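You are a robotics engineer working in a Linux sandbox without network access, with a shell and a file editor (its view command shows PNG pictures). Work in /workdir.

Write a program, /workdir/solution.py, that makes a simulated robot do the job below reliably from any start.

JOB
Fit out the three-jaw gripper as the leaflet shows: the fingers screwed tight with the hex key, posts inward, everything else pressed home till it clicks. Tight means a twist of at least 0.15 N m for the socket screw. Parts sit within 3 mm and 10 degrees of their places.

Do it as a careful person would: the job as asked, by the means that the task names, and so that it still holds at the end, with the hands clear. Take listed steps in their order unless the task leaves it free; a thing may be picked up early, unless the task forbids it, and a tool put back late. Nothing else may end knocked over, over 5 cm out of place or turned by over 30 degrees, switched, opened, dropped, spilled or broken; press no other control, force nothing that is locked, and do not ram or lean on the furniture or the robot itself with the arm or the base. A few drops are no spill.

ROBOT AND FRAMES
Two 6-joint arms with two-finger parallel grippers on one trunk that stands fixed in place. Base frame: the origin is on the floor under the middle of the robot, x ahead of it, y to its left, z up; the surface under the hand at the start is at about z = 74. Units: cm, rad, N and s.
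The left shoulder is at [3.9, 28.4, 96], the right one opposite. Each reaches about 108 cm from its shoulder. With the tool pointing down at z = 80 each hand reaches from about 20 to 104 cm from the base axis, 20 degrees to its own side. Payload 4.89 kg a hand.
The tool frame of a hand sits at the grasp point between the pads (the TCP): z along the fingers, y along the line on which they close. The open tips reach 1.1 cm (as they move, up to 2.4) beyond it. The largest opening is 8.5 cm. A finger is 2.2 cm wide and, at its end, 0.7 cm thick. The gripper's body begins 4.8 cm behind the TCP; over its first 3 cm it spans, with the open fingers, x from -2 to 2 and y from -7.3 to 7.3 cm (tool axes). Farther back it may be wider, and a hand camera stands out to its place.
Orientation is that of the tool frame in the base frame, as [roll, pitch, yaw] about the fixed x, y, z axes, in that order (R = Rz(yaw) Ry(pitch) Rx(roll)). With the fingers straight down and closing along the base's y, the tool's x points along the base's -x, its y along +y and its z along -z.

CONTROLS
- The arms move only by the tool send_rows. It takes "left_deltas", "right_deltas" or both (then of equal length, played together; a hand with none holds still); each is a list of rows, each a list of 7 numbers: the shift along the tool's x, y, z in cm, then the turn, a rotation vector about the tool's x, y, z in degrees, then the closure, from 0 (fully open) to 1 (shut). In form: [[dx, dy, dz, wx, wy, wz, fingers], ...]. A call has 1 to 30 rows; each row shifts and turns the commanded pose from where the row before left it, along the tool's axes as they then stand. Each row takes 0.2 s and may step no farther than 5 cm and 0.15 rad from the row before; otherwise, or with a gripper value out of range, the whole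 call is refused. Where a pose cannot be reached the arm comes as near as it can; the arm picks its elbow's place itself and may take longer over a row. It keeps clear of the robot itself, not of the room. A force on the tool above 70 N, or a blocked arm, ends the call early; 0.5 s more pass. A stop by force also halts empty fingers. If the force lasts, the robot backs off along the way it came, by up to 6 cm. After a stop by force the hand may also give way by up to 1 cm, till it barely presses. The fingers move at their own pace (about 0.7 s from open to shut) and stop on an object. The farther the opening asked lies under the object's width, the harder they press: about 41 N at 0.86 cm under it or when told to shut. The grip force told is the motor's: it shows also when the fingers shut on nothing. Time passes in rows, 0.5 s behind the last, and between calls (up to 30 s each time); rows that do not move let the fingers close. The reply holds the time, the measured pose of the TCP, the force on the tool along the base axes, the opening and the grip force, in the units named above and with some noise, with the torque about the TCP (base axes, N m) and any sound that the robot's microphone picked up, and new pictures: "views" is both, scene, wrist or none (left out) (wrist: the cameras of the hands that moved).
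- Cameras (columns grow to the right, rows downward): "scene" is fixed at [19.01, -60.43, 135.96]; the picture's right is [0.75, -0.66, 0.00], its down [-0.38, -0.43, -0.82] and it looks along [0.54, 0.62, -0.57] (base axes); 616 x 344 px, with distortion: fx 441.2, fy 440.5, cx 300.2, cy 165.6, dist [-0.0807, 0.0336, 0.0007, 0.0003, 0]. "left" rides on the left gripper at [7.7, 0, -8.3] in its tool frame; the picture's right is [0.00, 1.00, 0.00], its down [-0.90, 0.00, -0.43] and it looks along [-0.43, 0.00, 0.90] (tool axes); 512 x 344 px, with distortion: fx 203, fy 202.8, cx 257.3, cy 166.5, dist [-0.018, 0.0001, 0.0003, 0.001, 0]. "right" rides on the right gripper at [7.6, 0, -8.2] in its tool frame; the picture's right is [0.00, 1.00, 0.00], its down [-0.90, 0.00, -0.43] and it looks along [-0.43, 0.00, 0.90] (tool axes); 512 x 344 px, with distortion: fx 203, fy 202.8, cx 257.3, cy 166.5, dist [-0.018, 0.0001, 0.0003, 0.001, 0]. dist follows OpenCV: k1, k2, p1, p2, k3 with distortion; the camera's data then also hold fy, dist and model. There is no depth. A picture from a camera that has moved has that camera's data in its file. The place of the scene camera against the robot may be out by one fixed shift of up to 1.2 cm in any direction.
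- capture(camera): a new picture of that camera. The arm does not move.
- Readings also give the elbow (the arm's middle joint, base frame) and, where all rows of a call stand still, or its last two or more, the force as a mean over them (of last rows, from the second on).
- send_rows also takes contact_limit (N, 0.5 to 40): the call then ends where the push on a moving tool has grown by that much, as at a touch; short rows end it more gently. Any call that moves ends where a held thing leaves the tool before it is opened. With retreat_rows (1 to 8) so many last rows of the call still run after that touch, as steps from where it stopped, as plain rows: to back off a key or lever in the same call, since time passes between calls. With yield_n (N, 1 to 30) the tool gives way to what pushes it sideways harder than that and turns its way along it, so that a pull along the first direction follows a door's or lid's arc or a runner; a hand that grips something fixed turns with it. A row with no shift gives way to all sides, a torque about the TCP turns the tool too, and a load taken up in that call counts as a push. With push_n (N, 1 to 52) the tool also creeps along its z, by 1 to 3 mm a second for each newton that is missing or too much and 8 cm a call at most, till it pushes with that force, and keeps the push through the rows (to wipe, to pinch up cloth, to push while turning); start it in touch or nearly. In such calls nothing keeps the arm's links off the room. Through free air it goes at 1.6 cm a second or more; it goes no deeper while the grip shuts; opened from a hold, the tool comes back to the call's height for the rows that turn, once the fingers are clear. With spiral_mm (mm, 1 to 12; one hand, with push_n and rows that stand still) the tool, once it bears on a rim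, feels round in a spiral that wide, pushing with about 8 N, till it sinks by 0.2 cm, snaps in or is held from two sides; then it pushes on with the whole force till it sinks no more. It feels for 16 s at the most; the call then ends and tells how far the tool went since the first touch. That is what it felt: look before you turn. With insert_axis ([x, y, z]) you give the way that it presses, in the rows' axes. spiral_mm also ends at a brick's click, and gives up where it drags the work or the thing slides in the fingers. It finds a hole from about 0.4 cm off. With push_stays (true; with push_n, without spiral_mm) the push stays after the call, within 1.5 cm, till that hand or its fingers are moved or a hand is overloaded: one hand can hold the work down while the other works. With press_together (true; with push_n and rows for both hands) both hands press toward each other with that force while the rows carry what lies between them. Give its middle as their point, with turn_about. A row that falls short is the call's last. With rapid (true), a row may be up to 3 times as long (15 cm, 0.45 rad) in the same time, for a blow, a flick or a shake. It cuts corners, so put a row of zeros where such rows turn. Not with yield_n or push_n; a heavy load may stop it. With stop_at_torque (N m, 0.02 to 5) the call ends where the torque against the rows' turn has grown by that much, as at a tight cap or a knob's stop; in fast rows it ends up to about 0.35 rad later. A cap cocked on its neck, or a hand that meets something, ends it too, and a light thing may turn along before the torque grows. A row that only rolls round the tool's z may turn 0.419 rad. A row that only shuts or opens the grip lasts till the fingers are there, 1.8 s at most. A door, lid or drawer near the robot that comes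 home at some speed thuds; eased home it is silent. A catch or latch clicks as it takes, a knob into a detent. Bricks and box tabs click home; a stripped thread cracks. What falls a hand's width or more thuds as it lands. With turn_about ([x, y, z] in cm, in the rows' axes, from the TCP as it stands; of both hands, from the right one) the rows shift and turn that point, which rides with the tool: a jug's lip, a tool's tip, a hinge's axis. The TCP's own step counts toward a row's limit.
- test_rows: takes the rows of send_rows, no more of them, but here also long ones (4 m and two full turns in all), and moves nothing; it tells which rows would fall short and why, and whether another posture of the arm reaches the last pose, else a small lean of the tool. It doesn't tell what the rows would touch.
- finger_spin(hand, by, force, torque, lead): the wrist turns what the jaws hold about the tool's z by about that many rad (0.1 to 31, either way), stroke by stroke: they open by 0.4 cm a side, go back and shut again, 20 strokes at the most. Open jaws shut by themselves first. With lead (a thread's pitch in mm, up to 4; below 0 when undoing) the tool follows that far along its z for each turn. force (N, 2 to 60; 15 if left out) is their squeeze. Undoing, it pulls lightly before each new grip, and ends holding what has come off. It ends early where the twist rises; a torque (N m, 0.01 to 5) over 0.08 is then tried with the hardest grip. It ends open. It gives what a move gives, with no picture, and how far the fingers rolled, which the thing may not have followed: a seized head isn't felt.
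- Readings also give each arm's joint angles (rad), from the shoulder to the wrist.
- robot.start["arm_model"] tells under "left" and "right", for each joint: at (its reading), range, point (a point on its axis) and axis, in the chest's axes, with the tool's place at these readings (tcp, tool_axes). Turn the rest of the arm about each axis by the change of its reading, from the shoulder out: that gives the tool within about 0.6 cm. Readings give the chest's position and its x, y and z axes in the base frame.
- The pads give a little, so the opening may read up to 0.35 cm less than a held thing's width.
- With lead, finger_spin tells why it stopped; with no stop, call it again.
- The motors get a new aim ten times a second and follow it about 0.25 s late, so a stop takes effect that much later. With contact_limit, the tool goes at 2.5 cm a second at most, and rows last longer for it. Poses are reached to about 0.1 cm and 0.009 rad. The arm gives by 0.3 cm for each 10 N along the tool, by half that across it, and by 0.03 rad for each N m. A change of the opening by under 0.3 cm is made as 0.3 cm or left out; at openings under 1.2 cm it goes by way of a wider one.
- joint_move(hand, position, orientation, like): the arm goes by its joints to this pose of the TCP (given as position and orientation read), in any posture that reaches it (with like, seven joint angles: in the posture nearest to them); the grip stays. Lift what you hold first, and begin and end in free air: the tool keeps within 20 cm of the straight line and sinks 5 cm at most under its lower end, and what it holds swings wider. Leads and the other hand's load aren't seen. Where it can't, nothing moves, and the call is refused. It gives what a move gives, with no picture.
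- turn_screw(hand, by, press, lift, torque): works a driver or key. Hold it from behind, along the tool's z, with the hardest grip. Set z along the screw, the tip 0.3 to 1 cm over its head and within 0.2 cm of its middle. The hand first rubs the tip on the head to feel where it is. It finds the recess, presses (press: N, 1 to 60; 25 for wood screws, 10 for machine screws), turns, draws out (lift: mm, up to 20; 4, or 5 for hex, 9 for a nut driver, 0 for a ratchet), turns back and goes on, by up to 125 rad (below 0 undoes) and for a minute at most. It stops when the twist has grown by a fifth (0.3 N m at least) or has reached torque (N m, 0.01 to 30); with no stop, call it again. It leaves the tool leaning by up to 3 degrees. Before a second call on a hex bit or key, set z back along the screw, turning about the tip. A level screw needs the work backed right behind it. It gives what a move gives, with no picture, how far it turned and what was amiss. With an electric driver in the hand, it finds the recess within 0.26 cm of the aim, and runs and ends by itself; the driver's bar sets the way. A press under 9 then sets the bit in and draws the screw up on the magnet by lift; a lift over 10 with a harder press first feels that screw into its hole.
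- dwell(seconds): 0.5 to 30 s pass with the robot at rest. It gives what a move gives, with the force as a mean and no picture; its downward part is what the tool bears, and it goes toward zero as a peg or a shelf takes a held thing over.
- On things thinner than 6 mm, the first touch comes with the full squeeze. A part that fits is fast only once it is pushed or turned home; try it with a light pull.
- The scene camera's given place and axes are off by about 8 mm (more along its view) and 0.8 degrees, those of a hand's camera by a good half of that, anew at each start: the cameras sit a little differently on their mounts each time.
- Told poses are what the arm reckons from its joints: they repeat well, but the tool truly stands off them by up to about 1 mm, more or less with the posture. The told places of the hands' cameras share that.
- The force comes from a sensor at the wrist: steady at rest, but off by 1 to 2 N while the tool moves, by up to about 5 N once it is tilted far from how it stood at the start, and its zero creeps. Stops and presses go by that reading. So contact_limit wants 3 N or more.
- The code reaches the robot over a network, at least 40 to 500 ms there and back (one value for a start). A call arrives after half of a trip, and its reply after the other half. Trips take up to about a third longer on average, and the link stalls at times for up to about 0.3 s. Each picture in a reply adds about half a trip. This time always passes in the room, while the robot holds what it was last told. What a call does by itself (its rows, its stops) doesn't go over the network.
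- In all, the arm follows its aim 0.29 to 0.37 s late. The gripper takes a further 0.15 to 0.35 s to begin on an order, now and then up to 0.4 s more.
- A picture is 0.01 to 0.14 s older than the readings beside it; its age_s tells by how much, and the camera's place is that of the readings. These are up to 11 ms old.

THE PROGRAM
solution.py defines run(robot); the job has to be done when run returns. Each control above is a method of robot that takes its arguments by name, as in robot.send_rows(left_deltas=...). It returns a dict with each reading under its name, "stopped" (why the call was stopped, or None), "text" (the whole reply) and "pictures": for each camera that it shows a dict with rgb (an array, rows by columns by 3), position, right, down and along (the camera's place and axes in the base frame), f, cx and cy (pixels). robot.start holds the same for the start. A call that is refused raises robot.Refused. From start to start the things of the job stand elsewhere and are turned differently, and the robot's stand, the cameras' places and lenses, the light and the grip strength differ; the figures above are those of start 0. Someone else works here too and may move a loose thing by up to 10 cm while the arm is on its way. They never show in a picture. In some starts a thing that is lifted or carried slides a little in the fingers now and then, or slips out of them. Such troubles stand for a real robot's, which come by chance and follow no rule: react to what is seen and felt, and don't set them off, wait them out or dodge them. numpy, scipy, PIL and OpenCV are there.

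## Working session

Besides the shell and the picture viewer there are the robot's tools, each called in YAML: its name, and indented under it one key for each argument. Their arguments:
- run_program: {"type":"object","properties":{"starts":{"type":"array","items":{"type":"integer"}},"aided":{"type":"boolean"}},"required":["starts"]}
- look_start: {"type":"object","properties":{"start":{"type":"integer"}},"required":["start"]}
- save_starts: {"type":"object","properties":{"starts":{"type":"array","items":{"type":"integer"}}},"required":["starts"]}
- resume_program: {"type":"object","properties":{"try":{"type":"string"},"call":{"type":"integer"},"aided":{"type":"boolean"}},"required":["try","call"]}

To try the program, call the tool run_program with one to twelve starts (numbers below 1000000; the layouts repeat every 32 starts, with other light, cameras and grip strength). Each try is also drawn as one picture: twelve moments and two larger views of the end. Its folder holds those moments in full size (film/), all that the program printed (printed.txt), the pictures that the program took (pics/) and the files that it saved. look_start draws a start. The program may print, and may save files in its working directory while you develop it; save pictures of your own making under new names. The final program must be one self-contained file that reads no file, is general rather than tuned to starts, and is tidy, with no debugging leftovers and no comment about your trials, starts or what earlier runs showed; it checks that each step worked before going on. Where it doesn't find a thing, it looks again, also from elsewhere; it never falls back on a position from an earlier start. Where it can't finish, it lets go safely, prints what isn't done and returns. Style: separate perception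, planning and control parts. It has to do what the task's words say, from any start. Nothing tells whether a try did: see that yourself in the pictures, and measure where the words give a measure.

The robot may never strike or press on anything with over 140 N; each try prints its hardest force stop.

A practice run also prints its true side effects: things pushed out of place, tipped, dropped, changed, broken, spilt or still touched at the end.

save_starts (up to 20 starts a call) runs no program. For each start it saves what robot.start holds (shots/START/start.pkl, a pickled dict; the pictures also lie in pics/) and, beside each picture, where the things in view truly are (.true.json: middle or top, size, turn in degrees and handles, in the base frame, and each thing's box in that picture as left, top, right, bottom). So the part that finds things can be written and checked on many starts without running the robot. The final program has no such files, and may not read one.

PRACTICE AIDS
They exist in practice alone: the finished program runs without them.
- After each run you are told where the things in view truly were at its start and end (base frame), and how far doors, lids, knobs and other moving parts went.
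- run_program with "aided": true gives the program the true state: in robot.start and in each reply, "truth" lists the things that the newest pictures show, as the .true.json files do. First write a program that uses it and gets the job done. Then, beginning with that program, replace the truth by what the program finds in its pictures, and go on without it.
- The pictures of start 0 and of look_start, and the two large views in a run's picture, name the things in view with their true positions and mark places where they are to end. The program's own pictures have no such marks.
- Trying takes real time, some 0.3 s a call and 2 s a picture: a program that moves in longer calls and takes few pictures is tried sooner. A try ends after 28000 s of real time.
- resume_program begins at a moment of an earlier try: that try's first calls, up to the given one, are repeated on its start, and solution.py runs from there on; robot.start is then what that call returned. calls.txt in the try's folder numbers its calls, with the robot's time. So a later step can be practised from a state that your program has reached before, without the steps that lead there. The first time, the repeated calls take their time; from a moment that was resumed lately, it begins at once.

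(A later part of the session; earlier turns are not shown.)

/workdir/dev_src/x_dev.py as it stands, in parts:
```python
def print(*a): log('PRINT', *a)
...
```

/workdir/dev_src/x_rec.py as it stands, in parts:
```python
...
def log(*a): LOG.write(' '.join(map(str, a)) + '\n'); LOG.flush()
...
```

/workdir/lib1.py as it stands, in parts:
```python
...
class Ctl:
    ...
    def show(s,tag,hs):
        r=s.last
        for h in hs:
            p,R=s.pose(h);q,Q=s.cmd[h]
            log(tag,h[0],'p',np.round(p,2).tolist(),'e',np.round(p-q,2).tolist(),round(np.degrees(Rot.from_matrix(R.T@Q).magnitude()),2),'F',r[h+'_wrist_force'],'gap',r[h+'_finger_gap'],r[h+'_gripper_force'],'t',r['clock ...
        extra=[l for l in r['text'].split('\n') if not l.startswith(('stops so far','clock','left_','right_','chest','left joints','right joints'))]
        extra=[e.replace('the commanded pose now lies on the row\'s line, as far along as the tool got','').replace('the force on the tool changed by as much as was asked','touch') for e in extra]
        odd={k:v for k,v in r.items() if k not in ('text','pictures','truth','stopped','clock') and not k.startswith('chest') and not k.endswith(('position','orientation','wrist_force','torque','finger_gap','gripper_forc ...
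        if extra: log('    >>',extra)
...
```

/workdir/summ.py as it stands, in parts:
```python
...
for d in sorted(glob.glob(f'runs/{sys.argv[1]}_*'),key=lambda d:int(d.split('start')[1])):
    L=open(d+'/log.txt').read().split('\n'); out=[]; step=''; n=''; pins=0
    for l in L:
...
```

```bash
cd /workdir && cat > lg.py <<'EOF'
import sys,re
# lg.py run start from to
d=f'runs/{sys.argv[1]}_start{sys.argv[2]}'; a,b=int(sys.argv[3]),int(sys.argv[4]); n=0; insearch=False
for l in open(d+'/log.txt').read().split('\n'):
    if l.startswith('#'): n=int(l.split()[0][1:])
    if not a<=n<=b: continue
    if 'force on the tool changed by as much' in l: print('     *contact', 'heard' in l and l.split('/')[0].strip() or ''); continue
    if '>> taken' in l or ' capture ' in l: continue
    if "'views': 'wrist'" in l and l.count('|')==2: continue
    l=re.sub(r"'turn_about': \[[^]]*\]",'TA',l).replace("'contact_limit'",'CL').replace("'stop_at_torque'",'ST').replace("'views': 'wrist'",'V').replace('; the commanded pose is now the measured one','').replace(', ',',').replace('  t=',' t').replace('{} ','').replace("'",'')
    if l.startswith('STOCK'): l=l[:260]
    print(l[:230])
EOF
python3 lg.py 023 0 13 130
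```

```text
#13 t37.3 {V} | r[7] [72.1,-3.79,86.48] lean[-0.1,0.2] yaw89.9 F[0.3,0.3,0.0] Tz0.01 g8.51/0.1 PIC11 
#14 t39.4 {V} | r[7] [72.1,-3.81,86.49] lean[-0.0,0.2] yaw179.0 F[0.1,0.5,-0.1] Tz0.02 g8.51/0.2 PIC12 
STOCK True [(key,0.57),(blu,0.33),(red,0.46),(pad,0.63),(pad,0.62),(pus,0.6),(pad,0.57),(fin,0.48),(fin,0.47),(fin,0.47),(pin,0.39),(pin,0.38),(pin,0.33),(scr,0.4),(scr,0.34),(scr,0.31)]
FRAME {left: array([72.47,-2.98,74.  ]),right: array([72.52,-2.99,74.  ])}
#15 t55.2 | r[25] [47.91,-45.99,101.88] lean[0.0,-0.1] yaw-0.1 F[0.1,-0.1,0.3] Tz0.01 g8.51/0.1 
#16 t59.0 {V} | l[13] [64.16,5.13,85.21] lean[0.1,-0.0] yaw-55.2 F[-0.3,0.6,-0.4] Tz0.01 g4.35/0.0 PIC13 
TRUE sight same=True q=0.37 head=37 pin [-7.8  7.5  1.3] err [-0.04  0.09  0.  ] yaw -147.0 tilt 90
#17 t60.5 | l[2] [64.25,5.05,82.18] lean[0.1,0.0] yaw-52.9 F[0.0,0.2,0.1] Tz0.01 g4.35/0.1 
#18 t64.6 {CL: 4} | l[15] [64.27,5.07,77.0] lean[0.1,-0.1] yaw-52.9 F[-0.8,0.2,0.3] Tz0.01 g4.35/0.0 
     *contact 
#19 t65.4 | l[1] [64.26,5.07,77.1] lean[0.1,-0.0] yaw-52.9 F[-0.9,-0.1,0.1] Tz0.0 g4.35/0.1 
#20 t67.5 | l[1] [64.25,5.02,77.19] lean[-0.1,0.2] yaw-52.9 F[-1.5,-0.4,2.8] Tz0.01 g2.68/40.6 
#21 t69.0 | l[4] [64.23,5.06,85.28] lean[0.0,0.1] yaw-52.9 F[-0.3,0.7,-0.5] Tz0.0 g2.68/40.8 
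#22 t71.8 | l[11] [52.25,18.11,78.46] lean[0.1,0.2] yaw-12.2 F[-0.4,0.1,0.1] Tz0.01 g2.68/41.1 
#23 t74.6 {CL: 4} | l[11] [52.25,18.13,76.38] lean[0.1,0.1] yaw-12.1 F[0.1,0.6,1.2] Tz0.0 g2.68/40.9 
     *contact 
#24 t75.4 | l[1] [52.25,18.13,76.38] lean[0.1,0.1] yaw-12.1 F[-0.3,0.8,1.0] Tz0.0 g2.68/41.0 
#25 t76.7 | l[1] [52.24,18.15,76.49] lean[0.1,0.1] yaw-12.1 F[-0.3,0.7,0.4] Tz-0.01 g3.88/0.1 
#26 t77.8 | l[2] [52.26,18.14,84.48] lean[-0.0,0.0] yaw-12.1 F[0.0,-0.2,-0.3] Tz0.01 g3.88/0.1 
===== blue coupling
#27 t82.1 {V} | l[18] [84.01,8.36,84.5] lean[0.2,0.0] yaw-92.5 F[-0.3,0.4,0.5] Tz0.01 g3.15/0.1 PIC14 
TRUE sight same=True q=0.32 head=89 blue coupling [11.6 12.3  0.8] err [-0.03 -0.03  0.  ] yaw -94.0 tilt 90
#28 t83.4 | l[2] [84.02,8.39,81.53] lean[0.2,-0.0] yaw-91.4 F[-0.1,0.4,0.3] Tz0.01 g3.15/0.0 
#29 t87.0 {CL: 4} | l[15] [84.04,8.33,76.55] lean[0.2,-0.0] yaw-91.4 F[-0.5,0.6,0.3] Tz0.01 g3.15/0.0 
#30 t88.5 | l[1] [84.04,8.33,76.56] lean[0.2,-0.0] yaw-91.4 F[-0.4,0.4,0.4] Tz0.01 g1.81/40.9 
#31 t90.1 | l[4] [84.03,8.36,84.54] lean[0.2,-0.0] yaw-91.4 F[0.2,0.5,-0.3] Tz0.0 g1.81/41.0 
#32 t96.8 | l[30] [56.5,6.05,93.99] lean[-44.9,0.1] yaw90.0 F[2.2,0.9,-0.1] Tz-0.19 g1.73/41.2 
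#33 t97.8 | l[2] [56.5,3.17,90.27] lean[-44.9,-0.0] yaw90.1 F[1.2,0.5,0.4] Tz-0.11 g1.73/40.6 
#34 t100.7 | r[11] [56.38,-2.48,93.5] lean[44.9,0.1] yaw0.3 F[-0.1,-0.6,-3.5] Tz0.02 g3.36/0.1 
#35 t102.8 {CL: 5} | r[7] [56.46,-0.71,91.68] lean[45.0,-0.0] yaw0.1 F[-0.2,-0.1,-2.6] Tz-0.01 g3.36/0.1 
#36 t104.2 | r[1] [56.47,-0.7,91.71] lean[45.1,-0.1] yaw0.2 F[-0.3,0.3,-1.7] Tz-0.04 g1.56/40.8 
#37 t105.5 | l[1] [56.5,3.16,90.23] lean[-45.0,0.0] yaw90.0 F[1.8,1.0,0.9] Tz-0.15 g3.36/0.1 
#38 t110.2 | l[20] [50.0,34.97,102.11] lean[-0.0,0.2] yaw0.2 F[0.6,0.3,-0.5] Tz0.01 g3.36/0.0 
HELD blue coupling (array([-0.02, 0.1 ,-0.07]),46)
#40 t113.4 | r[12] [64.59,-0.59,83.6] lean[0.1,-0.0] yaw-14.9 F[0.0,-0.1,0.3] Tz0.02 g1.56/41.4 
#41 t115.6 {CL: 4} | r[13] [64.6,-0.59,82.45] lean[-0.0,0.0] yaw-14.9 F[0.6,0.2,0.0] Tz0.03 g1.56/40.6 
     *contact 
#42 t125.5 {push_n: 14,spiral_mm: 4} | r[4] [64.6,-0.45,81.8] lean[-1.2,0.4] yaw-15.0 F[0.4,-0.2,1.5] Tz0.02 g1.56/41.1 
      >> the right tool went since the first touch: [0.04,0.16,-0.4] / stopped in row 4 (right hand): it sank and bears again,or is held from two sides
#43 t126.8 | r[1] [64.6,-0.45,81.8] lean[-1.2,0.4] yaw-15.0 F[0.1,0.1,0.2] Tz0.01 g2.75/0.1 
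#44 t128.0 | r[3] [64.61,-0.29,85.8] lean[-1.2,0.3] yaw-15.0 F[-0.8,-0.3,-0.4] Tz0.0 g2.75/0.1 
#45 t129.1 | r[2] [64.57,-0.55,84.78] lean[-0.0,0.0] yaw-15.0 F[-0.1,0.6,0.3] Tz0.01 g2.72/0.0 
#46 t130.3 | r[1] [64.57,-0.55,84.78] lean[-0.0,0.0] yaw-15.0 F[-0.1,0.7,0.5] Tz0.01 g0.0/29.1 
#47 t133.1 {CL: 4} | r[14] [64.6,-0.54,83.29] lean[-0.0,0.0] yaw-15.0 F[0.0,0.5,0.5] Tz0.0 g0.0/29.4 
     *contact 
#48 t134.5 {push_n: 20} | r[4] [64.65,-0.55,83.2] lean[0.0,-0.2] yaw-15.0 F[-2.3,-0.6,18.5] Tz0.01 g0.0/29.4 
#49 t136.0 {push_n: 34} | r[4] [64.61,-0.6,82.8] lean[-0.1,-0.1] yaw-15.0 F[-8.7,-5.2,33.5] Tz0.03 g0.0/31.0 
      >> heard: snap
#50 t137.2 | r[3] [64.58,-0.53,85.19] lean[0.0,-0.0] yaw-15.0 F[0.2,0.3,-0.2] Tz-0.02 g0.0/28.7 
TRUE pressed proud=0.00 blue coupling [-7.9  2.4  4.6] err [-0.04  0.01  0.  ] yaw 58.0 tilt 0
===== red coupling
#52 t140.9 | r[14] [47.9,-45.92,102.12] lean[0.2,-0.2] yaw-0.0 F[-0.4,1.0,0.5] Tz0.0 g0.0/28.9 
#53 t145.2 {V} | l[18] [57.08,11.08,84.48] lean[-0.1,0.2] yaw-94.5 F[0.2,0.4,0.3] Tz0.01 g3.36/0.1 PIC17 
TRUE sight same=True q=0.29 head=-95 red coupling [-15.5  13.    0.8] err [-0.01 -0.02  0.  ] yaw 86.0 tilt 90
#54 t146.4 | l[2] [57.08,11.03,81.5] lean[0.0,0.3] yaw-94.5 F[0.1,-0.3,0.6] Tz0.01 g3.36/0.0 
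#55 t150.1 {CL: 4} | l[15] [57.06,11.03,76.51] lean[0.0,0.3] yaw-94.5 F[-0.2,0.3,0.1] Tz0.01 g3.36/0.1 
#56 t151.6 | l[1] [57.06,11.03,76.5] lean[0.0,0.3] yaw-94.5 F[-0.1,0.1,-0.1] Tz0.01 g1.81/40.7 
#57 t153.2 | l[4] [57.06,11.02,84.59] lean[0.0,0.3] yaw-94.5 F[0.2,0.2,-0.6] Tz0.0 g0.0/32.9 
      >> stopped in row 4 (left hand): the held thing left the tool
PRINT Trouble: a move was stopped (stopped in row 4 (left hand): the held thing left the tool)
===== recover
#58 t154.3 | l[2] [57.01,11.02,87.59] lean[-0.1,0.2] yaw-94.5 F[0.0,0.4,-0.4] Tz0.0 g0.0/32.8 
#63 t169.0 | r[10] [47.98,-46.03,101.98] lean[0.2,-0.2] yaw0.1 F[-0.6,0.6,-0.3] Tz-0.01 g8.47/0.0 
#64 t172.8 {V} | l[16] [72.52,-2.98,90.45] lean[0.2,0.2] yaw89.9 F[-0.2,-0.1,-0.1] Tz0.0 g8.51/0.1 PIC22 
#65 t174.9 {V} | l[7] [72.52,-2.98,90.46] lean[0.1,-0.2] yaw-0.1 F[0.2,-0.6,-0.4] Tz0.01 g8.51/0.0 PIC23 
#66 t177.0 {V} | l[7] [72.52,-2.97,90.48] lean[0.1,-0.2] yaw-90.1 F[0.6,0.2,-0.2] Tz0.0 g8.51/0.0 PIC24 
#67 t179.1 {V} | l[7] [72.5,-2.97,90.45] lean[0.3,0.0] yaw-179.0 F[0.4,-0.2,-0.2] Tz0.01 g8.51/0.1 PIC25 
STOCK True [(key,0.53),(red,0.4),(pad,0.6),(pus,0.59),(pad,0.56),(pad,0.56),(fin,0.48),(fin,0.46),(fin,0.43),(pin,0.41),(pin,0.37),(pin,0.36),(scr,0.36),(scr,0.35),(scr,0.29)]
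===== red coupling
#68 t193.4 | l[24] [50.02,34.9,102.06] lean[0.2,-0.0] yaw-0.1 F[0.0,-0.3,-0.1] Tz0.01 g8.51/0.0 
#69 t198.1 {V} | r[17] [54.16,0.05,84.75] lean[0.0,0.2] yaw82.8 F[-0.7,0.2,0.3] Tz0.03 g3.19/0.0 PIC26 
TRUE sight same=True q=0.47 head=-100 red coupling [-18.4   2.    0.8] err [0.02 0.04 0.  ] yaw 171.0 tilt 90
#70 t199.4 | r[2] [54.27,0.04,81.74] lean[0.1,0.1] yaw79.9 F[-0.3,0.3,0.1] Tz0.01 g3.19/0.0 
#71 t203.0 {CL: 4} | r[15] [54.35,0.07,76.74] lean[0.1,0.1] yaw79.9 F[-0.5,0.0,-0.1] Tz0.03 g3.19/0.1 
#72 t204.3 | r[1] [54.35,0.07,76.73] lean[0.1,0.1] yaw79.9 F[-0.4,0.1,0.0] Tz0.03 g1.81/40.5 
#73 t205.8 | r[4] [54.25,0.0,84.76] lean[0.1,0.1] yaw79.9 F[-0.1,0.1,-0.8] Tz-0.02 g1.81/40.6 
#74 t212.6 | r[30] [56.44,-6.1,93.23] lean[45.1,-0.1] yaw-89.8 F[-0.3,-0.3,-3.3] Tz-0.02 g1.81/40.2 
#75 t213.5 | r[1] [56.41,-3.22,90.38] lean[45.1,-0.1] yaw-90.0 F[-0.5,-0.9,-3.6] Tz-0.04 g1.81/41.3 
#76 t215.9 | l[9] [56.54,2.5,93.41] lean[-44.5,0.3] yaw-0.1 F[2.1,1.4,0.9] Tz-0.18 g3.4/0.2 
#77 t218.0 {CL: 5} | l[7] [56.56,0.66,91.61] lean[-45.3,-0.2] yaw0.4 F[1.6,1.1,0.6] Tz-0.15 g3.4/0.0 
#78 t219.3 | l[1] [56.56,0.67,91.61] lean[-45.6,-0.5] yaw0.2 F[1.4,1.1,0.3] Tz-0.11 g1.6/40.2 
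#79 t220.7 | r[1] [56.43,-3.27,90.39] lean[45.1,-0.2] yaw-90.1 F[-0.8,-0.4,-3.2] Tz-0.09 g3.44/0.1 
#80 t225.4 | r[20] [47.91,-46.04,102.0] lean[0.3,-0.0] yaw-0.3 F[0.0,0.3,0.0] Tz0.01 g3.44/0.1 
HELD red coupling (array([ 0.19, 0.04,-0.28]),45)
#82 t228.2 | l[10] [64.64,-5.38,83.7] lean[-0.3,-0.3] yaw0.2 F[0.4,0.3,0.4] Tz0.0 g1.6/41.2 
#83 t230.6 {CL: 4} | l[13] [64.65,-5.42,82.21] lean[-0.2,-0.2] yaw0.2 F[0.6,0.1,-0.1] Tz0.0 g1.6/40.4 
     *contact 
#84 t240.5 {push_n: 14,spiral_mm: 4} | l[4] [64.71,-5.26,81.61] lean[-1.4,-0.4] yaw0.1 F[-0.1,-0.9,0.7] Tz0.0 g1.6/41.3 
      >> the left tool went since the first touch: [0.01,0.15,-0.39] / stopped in row 4 (left hand): it sank and bears again,or is held from two sides
#85 t241.7 | l[1] [64.72,-5.25,81.61] lean[-1.4,-0.4] yaw0.1 F[0.2,0.3,-0.4] Tz0.0 g2.75/0.1 
#86 t243.0 | l[3] [64.7,-5.15,85.55] lean[-1.5,-0.5] yaw0.1 F[-0.2,0.3,-0.8] Tz0.0 g2.75/0.0 
#87 t244.1 | l[2] [64.55,-5.35,84.79] lean[-0.2,-0.0] yaw0.1 F[0.1,0.1,0.7] Tz0.0 g2.75/0.1 
#88 t245.5 | l[1] [64.54,-5.36,84.77] lean[-0.2,-0.0] yaw0.1 F[-0.1,0.1,0.7] Tz0.0 g0.0/33.1 
#89 t248.1 {CL: 4} | l[14] [64.56,-5.37,83.3] lean[-0.2,-0.0] yaw0.1 F[0.1,0.2,0.9] Tz0.02 g0.0/33.6 
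     *contact 
#90 t249.7 {push_n: 20} | l[4] [64.62,-5.42,83.17] lean[-0.4,-0.1] yaw0.1 F[-2.7,0.8,19.2] Tz0.02 g0.0/30.7 
#91 t251.2 {push_n: 34} | l[4] [64.6,-5.45,82.78] lean[-0.4,-0.2] yaw0.1 F[-7.5,1.4,34.3] Tz0.03 g0.0/30.6 
      >> heard: snap
#92 t252.7 | l[3] [64.55,-5.36,85.08] lean[-0.2,-0.0] yaw0.1 F[-0.2,-0.1,-0.2] Tz0.01 g0.0/33.2 
TRUE pressed proud=-0.02 red coupling [-7.9 -2.4  4.6] err [-0.03  0.01  0.  ] yaw 30.0 tilt 0
===== pusher
#94 t256.3 | l[13] [49.96,35.07,101.94] lean[-0.2,-0.0] yaw0.1 F[-0.1,-0.2,-0.6] Tz0.0 g0.0/33.0 
#95 t259.7 {V} | r[13] [65.48,-23.72,84.51] lean[0.4,-0.0] yaw30.9 F[-0.7,-0.3,0.5] Tz0.0 g3.91/0.1 PIC29 
TRUE sight same=True q=0.57 head=30 pusher [ -6.1 -20.1   1.2] err [ 0.03 -0.02  0.  ] yaw -150.0 tilt 90
#96 t261.0 | r[2] [65.55,-23.71,81.56] lean[-0.4,0.0] yaw30.4 F[-0.8,0.5,0.1] Tz0.01 g3.91/0.0 
#97 t264.7 {CL: 4} | r[15] [65.54,-23.69,76.56] lean[-0.4,0.0] yaw30.4 F[-0.1,0.1,0.2] Tz0.02 g3.91/0.1 
#98 t266.2 | r[1] [65.55,-23.69,76.56] lean[-0.3,-0.1] yaw30.4 F[0.1,-0.1,0.5] Tz0.01 g2.36/40.4 
#99 t267.6 | r[4] [65.51,-23.73,84.51] lean[-0.4,0.0] yaw30.4 F[0.1,0.2,-1.3] Tz0.0 g2.36/40.6 
#100 t269.1 | r[18] [64.49,-21.56,94.08] lean[4.9,-0.0] yaw37.0 F[-0.1,-0.6,-0.1] Tz0.0 g0.0/30.3 
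      >> heard: thud / stopped in row 5 (right hand): the held thing left the tool
PRINT Trouble: a move was stopped (stopped in row 5 (right hand): the held thing left the tool)
===== recover
#101 t270.2 | r[2] [64.46,-21.86,97.08] lean[5.1,-0.0] yaw37.0 F[-0.2,-0.2,-0.6] Tz-0.01 g0.0/29.8 
#106 t284.2 | r[10] [48.03,-46.03,101.97] lean[0.1,0.0] yaw0.2 F[-0.5,0.2,-0.2] Tz0.0 g8.51/0.0 
#107 t288.1 {V} | l[16] [72.49,-2.99,90.61] lean[-0.2,-0.2] yaw90.2 F[-0.2,0.0,-0.1] Tz0.01 g8.51/0.1 PIC34 
#108 t290.2 {V} | l[7] [72.55,-2.9,90.61] lean[-0.3,0.2] yaw0.1 F[-0.2,0.0,-0.4] Tz0.02 g8.51/0.1 PIC35 
#109 t292.3 {V} | l[7] [72.52,-2.93,90.56] lean[-0.2,0.2] yaw-89.8 F[0.0,0.1,-0.1] Tz0.0 g8.51/0.1 PIC36 
#110 t294.4 {V} | l[7] [72.5,-2.94,90.51] lean[-0.1,0.2] yaw-178.9 F[-0.1,0.2,-0.6] Tz0.01 g8.51/0.0 PIC37 
STOCK True [(key,0.53),(pad,0.59),(pus,0.57),(pad,0.57),(pad,0.57),(fin,0.49),(fin,0.46),(fin,0.42),(pin,0.39),(pin,0.38),(pin,0.35),(scr,0.36),(scr,0.35),(scr,0.3)]
===== pusher
#111 t308.8 | l[24] [49.93,34.96,101.86] lean[-0.1,0.1] yaw0.2 F[-0.6,-0.3,-1.0] Tz0.01 g8.51/0.1 
#112 t312.9 {V} | r[14] [66.33,-21.49,84.28] lean[4.0,-23.5] yaw9.8 F[0.3,1.0,0.1] Tz-0.02 g3.95/0.0 PIC38 
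TRUE sight same=True q=0.55 head=9 pusher [ -2.1 -17.8   1.2] err [ 0.1  -0.01  0.  ] yaw 99.0 tilt 90
#113 t314.8 | r[2] [67.58,-21.26,81.51] lean[3.7,-23.6] yaw9.1 F[0.1,0.6,0.1] Tz-0.02 g3.95/0.0 
#114 t318.5 {CL: 4} | r[15] [69.6,-20.9,77.0] lean[3.7,-23.6] yaw9.1 F[0.1,1.0,-0.3] Tz-0.03 g3.95/0.0 
#115 t319.9 | r[1] [69.6,-20.9,77.0] lean[3.7,-23.6] yaw9.1 F[0.0,0.6,0.0] Tz-0.01 g2.36/40.6 
#116 t321.4 | r[4] [66.4,-21.47,84.27] lean[3.7,-23.6] yaw9.1 F[-0.1,0.8,-1.6] Tz-0.05 g2.36/40.5 
#117 t324.9 | r[14] [52.27,4.09,78.93] lean[13.1,-20.3] yaw32.9 F[0.2,0.6,-1.2] Tz0.01 g2.36/40.8 
#118 t327.3 {CL: 4} | r[11] [52.32,4.06,77.26] lean[13.0,-20.4] yaw32.8 F[-0.4,0.4,0.0] Tz-0.02 g2.36/40.7 
     *contact 
#119 t328.2 | r[1] [52.31,4.06,77.31] lean[13.0,-20.3] yaw32.8 F[0.0,0.2,-1.8] Tz0.01 g2.36/40.4 
#120 t329.5 | r[1] [52.29,4.07,77.32] lean[13.0,-20.3] yaw32.8 F[0.3,0.2,-0.9] Tz0.03 g3.55/0.1 
#121 t330.5 | r[2] [52.3,4.07,85.3] lean[13.0,-20.3] yaw32.8 F[0.8,1.0,-1.1] Tz-0.01 g3.55/0.0 
#122 t334.2 | r[15] [47.97,-46.0,102.0] lean[0.1,-0.2] yaw0.3 F[-1.0,0.3,-0.1] Tz0.02 g3.55/0.1 
#123 t338.5 {V} | l[14] [51.98,3.77,84.48] lean[-0.3,0.1] yaw32.9 F[0.4,-0.4,-0.2] Tz0.0 g3.91/0.0 PIC39 
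TRUE sight same=True q=0.56 head=32 pusher [-19.7   7.4   1.2] err [-0.09  0.01  0.  ] yaw 123.0 tilt 90
#124 t339.8 | l[2] [51.81,3.79,81.42] lean[-0.3,0.3] yaw32.4 F[-0.6,0.0,-0.4] Tz-0.01 g3.91/0.0 
#125 t343.5 {CL: 4} | l[15] [51.81,3.79,76.47] lean[0.1,-0.1] yaw31.9 F[-0.4,-0.3,-0.5] Tz0.01 g3.91/0.1 
#126 t344.9 | l[1] [51.81,3.78,76.48] lean[0.1,-0.1] yaw31.9 F[0.0,-0.4,-0.5] Tz0.01 g2.32/40.5 
#127 t346.4 | l[4] [51.84,3.74,84.56] lean[0.1,-0.1] yaw31.9 F[-0.9,0.0,-1.6] Tz-0.02 g2.32/40.7 
#128 t347.9 | l[25] [52.11,3.8,94.0] lean[-3.0,-0.4] yaw22.3 F[-0.2,0.4,-0.5] Tz-0.01 g0.0/30.2 
      >> heard: thud / stopped in row 5 (left hand): the held thing left the tool
PRINT Trouble: a move was stopped (stopped in row 5 (left hand): the held thing left the tool)
===== recover
#129 t348.9 | l[2] [52.1,3.98,96.99] lean[-3.0,-0.3] yaw22.4 F[-0.2,-0.3,-0.2] Tz-0.01 g0.0/30.1 
```

```bash
cd /workdir && ls && wc -l src/*.py && cat src/a_base.py
```

```text
allp.pkl
build.py
core.py
crop.py
det.pkl
dev.py
dev_src
dump.py
geo.py
hubs.pkl
leaf.pkl
lg.py
lib0.py
lib1.py
lint.py
log.txt
mkstate.py
mos.py
o1.txt
o2.txt
pics
runs
shots
solution.py
src
start0
stats.py
summ.py
t_cal.py
t_close.py
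t_close2.py
t_col.py
t_det.py
t_fix.py
t_hard.py
t_hold.py
t_key.py
t_keyreach.py
t_map.py
t_mkdet.py
t_ov.py
t_pin.py
t_pin2.py
t_pin3.py
t_plan.py
t_s.py
t_tip.py
t_why.py
tri.py
up.py
v
  247 src/a_base.py
  554 src/b_see.py
  332 src/c_plan.py
  120 src/d_control.py
  465 src/e_job.py
 1718 total
"""Fits out the three-jaw gripper as its leaflet shows.

Lengths are in cm, angles in degrees, forces in N. The parts of this file:
geometry and models, perception, planning, control, and the job itself.
"""
import itertools
from contextlib import suppress
from dataclasses import dataclass, field
from functools import cache

import cv2
import numpy as np
from scipy import ndimage
from scipy.optimize import least_squares
from scipy.spatial.transform import Rotation

# ======================================================================
# Geometry
# ======================================================================

X, Y, UP = np.eye(3)
DOWN = np.diag([-1.0, 1.0, -1.0])
SIDE = {"left": 1, "right": -1}
OTHER = {"left": "right", "right": "left"}


class Failed(Exception):
    """A step that did not work."""


def vec(*values):
    return np.array(values, float)


def norm(v):
    return np.linalg.norm(v, axis=-1)


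def unit(v):
    return v / (norm(v)[..., None] + 1e-12)


def wrap(angle):
    return (angle + 180) % 360 - 180


def turn(axis, angle=1.0):
    return Rotation.from_rotvec(np.radians(angle) * np.asarray(axis, float)).as_matrix()


def turn_vector(R):
    return np.degrees(Rotation.from_matrix(R).as_rotvec())


def swing(a, b):
    """The turn vector that takes one direction to another by the shortest way."""
    return unit(np.cross(a, b)) * np.degrees(np.arccos(np.clip(a @ b, -1, 1)))


def heading(v):
    return float(np.degrees(np.arctan2(v[1], v[0])))


def towards(angle):
    return turn(UP, angle)[:, 0]


def tool(yaw=0.0, pitch=0.0, roll=0.0):
    """Fingers down, the camera looking along yaw; pitch swings the fingers that way."""
    return turn(UP, yaw) @ turn(Y, -pitch) @ turn(X, roll) @ DOWN


class Pose:
    def __init__(self, p=(0, 0, 0), R=None):
        self.p = np.array(p, float)
        self.R = np.eye(3) if R is None else R

    def __matmul__(self, other):
        if isinstance(other, Pose):
            return Pose(self.R @ other.p + self.p, self.R @ other.R)
        return np.asarray(other, float) @ self.R.T + self.p

    def inverse(self):
        return Pose(-self.p @ self.R, self.R.T)

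    def local(self, points):
        return (points - self.p) @ self.R

    def shifted(self, shift):
        return Pose(self.p + shift, self.R)

    def ahead(self, distance):
        return self.shifted(self.R[:, 2] * distance)

    def at_height(self, z):
        return Pose([*self.p[:2], z], self.R)


def is_near(a, b, distance, angle):
    return norm(a.p - b.p) < distance and norm(turn_vector(a.R.T @ b.R)) < angle


def ring(radius, z, count, centre=(0, 0)):
    a = np.arange(count) * 2 * np.pi / count
    return np.c_[centre[0] + radius * np.cos(a), centre[1] + radius * np.sin(a), np.full(count, z)]


class Solid:
    """A box, or a cylinder about its own z."""

    def __init__(self, pose, half, is_round=False):
        self.pose, self.half, self.is_round = pose, np.array(half, float), is_round

    def placed(self, pose):
        return Solid(pose @ self.pose, self.half, self.is_round)

    def distance(self, points):
        q = np.abs(self.pose.local(points))
        if self.is_round:
            d = np.stack([np.hypot(q[..., 0], q[..., 1]), q[..., 2]], -1) - self.half[1:]
        else:
            d = q - self.half
        return norm(np.maximum(d, 0)) + np.minimum(d.max(-1), 0)

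    def corners(self):
        if self.is_round:
            return self.pose @ (np.vstack([ring(1, -1, 24), ring(1, 1, 24)]) * self.half)
        return self.pose @ (np.array(list(itertools.product((-1, 1), repeat=3))) * self.half)

    def skin(self, spacing):
        """Points all over the surface."""
        ticks = [np.linspace(-1, 1, int(np.ceil(2 * h / spacing)) + 1) for h in self.half]
        q = np.stack(np.meshgrid(*ticks), -1).reshape(-1, 3)
        q = q[np.abs(q).max(1) == 1]
        if self.is_round:
            q[:, :2] = unit(q[:, :2]) * np.abs(q[:, :2]).max(1, keepdims=True)
        return self.pose @ (q * self.half)


def box(x0, x1, y0, y1, z0, z1):
    low, high = vec(x0, y0, z0), vec(x1, y1, z1)
    return Solid(Pose((low + high) / 2), np.abs(high - low) / 2)


def rod(radius, z0, z1, x=0.0, y=0.0):
    return Solid(Pose([x, y, (z0 + z1) / 2]), [radius, radius, abs(z1 - z0) / 2], True)


def placed(solids, pose):
    return [s.placed(pose) for s in solids]


def clearance(solids, points):
    return np.min([s.distance(points) for s in solids], axis=0)


# ======================================================================
# Models: the fixture (origin on the table under its hub), the parts and the hand
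# ======================================================================

TABLE = 74.0
JAWS = [Pose(R=turn(UP, angle)) for angle in (0, 120, 240)]
JAW_TOP, PORT_TOP, PLATE_TOP = 7.4, 4.0, 0.8
PIN_RADIUS, SCREW_RADIUS = 4.5, 6.1
OPEN_PORT, SHUT_PORT = vec(-7.93, 2.4, PORT_TOP), vec(-7.93, -2.4, PORT_TOP)

PLATE = box(-10.5, 7.2, -8, 8, 0, PLATE_TOP)
TRAYS = [box(-2.7, 5.7, 15.1, 27.9, 0, 1.6), box(-11.3, -7.7, 19.15, 28.35, 0, 1.3)]
BODY = rod(6.2, 0, 6.0)
PORT_BLOCK = box(-10.2, -6.2, -4.8, 4.8, 0, PORT_TOP)
JAW_BARS = [box(1.8, 7.2, -1.1, 1.1, 6.0, JAW_TOP).placed(jaw) for jaw in JAWS]
TOWER = [BODY, PORT_BLOCK, box(-6.3, -5, -2, 2, 0, 3.5), rod(1.4, 0, JAW_TOP), *JAW_BARS]
NOOK = box(-6.2, -4.4, -4.6, 4.6, 0, 1.2)
BOLTS = [rod(0.6, 0, 1.2, x, y) for x in (-9.3, 6) for y in (-6.9, 6.9)]
FIXTURE = [PLATE, *TRAYS, *TOWER]

TRAY_HOLES = [rod(0.7, 1.5, 1.6, 1.5 + x, 21.5 + y) for x in (-2.2, 2.2) for y in (-4.2, 0, 4.2)] + [
    rod(0.7, 1.2, 1.3, -9.5, 23.75 + y) for y in (-2.76, 2.76)]


@dataclass(eq=False)
class Kind:
    """A part's shape about its middle, with z up as it is mounted."""
    name: str
    pieces: list            # (solid, material); upright steel mirrors the table and has no material
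    lies: bool              # whether it comes lying on its side

    @property
    def solids(self):
        return [solid for solid, _ in self.pieces if solid.half[2] > 0]

    @property
    def half_length(self):
        return max(s.pose.p[2] + s.half[2] for s in self.solids)

    def radius(self, z):
        return np.max([s.half[0] * (np.abs(z - s.pose.p[2]) <= s.half[2] + 1e-6) for s in self.solids], axis=0)


def coupling(colour):
    return Kind(colour + " coupling", [(rod(0.5, -1.8, -0.6), "steel"), (rod(0.8, -0.6, 0.2), "steel"),
                                       (rod(0.8, 0.2, 1.8), colour)], True)


POST, SCREW_HOLE, BAR_TOP = -1.7, 1.6, -1.15
BLUE, RED = coupling("blue"), coupling("red")
PUSHER = Kind("pusher", [(rod(0.8, -1.7, -0.5), "amber"), (rod(1.2, -0.5, 1.7), "amber")], True)
PIN = Kind("pin", [(rod(0.5, -1.35, 1.35), "steel")], True)
SCREW = Kind("screw", [(rod(0.39, -1.45, 0.65), "black"), (rod(0.65, 0.65, 1.45), "black")], True)
PAD = Kind("pad", [(rod(0.9, -0.95, 0.95), "amber")], False)
FINGER = Kind("finger", [(box(-2.6, 2.6, -1, 1, -2.3, BAR_TOP), None),
                         (box(-2.6, 2.6, -1, 1, BAR_TOP, BAR_TOP), "steel"),
                         (rod(0.5, BAR_TOP, BAR_TOP), "black"), (rod(0.42, BAR_TOP, BAR_TOP, SCREW_HOLE), "black"),
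                         (rod(0.8, BAR_TOP, 1.1, POST), None), (rod(0.75, 1.1, 1.1, POST), "steel"),
                         (rod(0.5, 1.1, 2.3, POST), None), (rod(0.45, 2.3, 2.3, POST), "steel")], False)
KEY = Kind("key", [(box(-3.15, 3.15, -0.95, 0.95, 3.4, 5), "yellow")], False)
HOLDER = Kind("key holder", [(box(-2.8, 2.8, -2.8, 2.8, -2.25, 2.25), "grey")], False)
KEY_TIP = vec(0, 0, -5)
KEY_STAND = [rod(0.35, -5, 3.4), HOLDER.solids[0].placed(Pose(-3.25 * UP))]

# Where the parts' middles come to be; a screw's place is where it rests before it is turned.
PLACES = {BLUE: [Pose(OPEN_PORT + 0.6 * UP)], RED: [Pose(SHUT_PORT + 0.6 * UP)], PUSHER: [Pose(7.9 * UP)],
          PIN: [jaw @ Pose([PIN_RADIUS, 0, 7.3]) for jaw in JAWS],
          FINGER: [jaw @ Pose([PIN_RADIUS, 0, 9.7]) for jaw in JAWS],
          SCREW: [jaw @ Pose([SCREW_RADIUS, 0, 8.7]) for jaw in JAWS],
          PAD: [jaw @ Pose([PIN_RADIUS + POST, 0, 11.6]) for jaw in JAWS]}

FULL_GAP = 8.5
CAMERA_MOUNT = Pose([7.65, 0, -8.25], turn(Y, -25.45) @ turn(UP, 90))


def tip_reach(gap):
    """How far the fingertips stand beyond the TCP."""
    return float(np.interp(gap, [0, 2, 3.4, 6, FULL_GAP], [2.4, 2.4, 2.32, 1.88, 1.1]))


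def hand_solids(gap):
    """Four finger pieces, then the linkages, the body and the camera, in the tool frame."""
    tip, face = tip_reach(gap), gap / 2
    fingers, links = [], []
    for s in (1, -1):
        fingers += [box(-1.1, 1.1, s * face, s * (face + 0.75), tip - 3.8, tip),
                    box(-1.1, 1.1, s * (face + 0.6), s * (face + 1.5), tip - 4, tip - 0.7)]
        links += [box(-1.8, 1.8, s * (face + 0.3), s * (face + 3.3), tip - 6.3, tip - 3.8),
                  box(-2, 2, s * 1.5, s * (6.5 + gap / 10), -10, -4.2)]
    return [*fingers, *links, box(-2, 2, -4, 4, -8, -4.8), rod(4.3, -18, -7.8),
            box(4, 11, -2.6, 2.6, -14.5, -7)]
```

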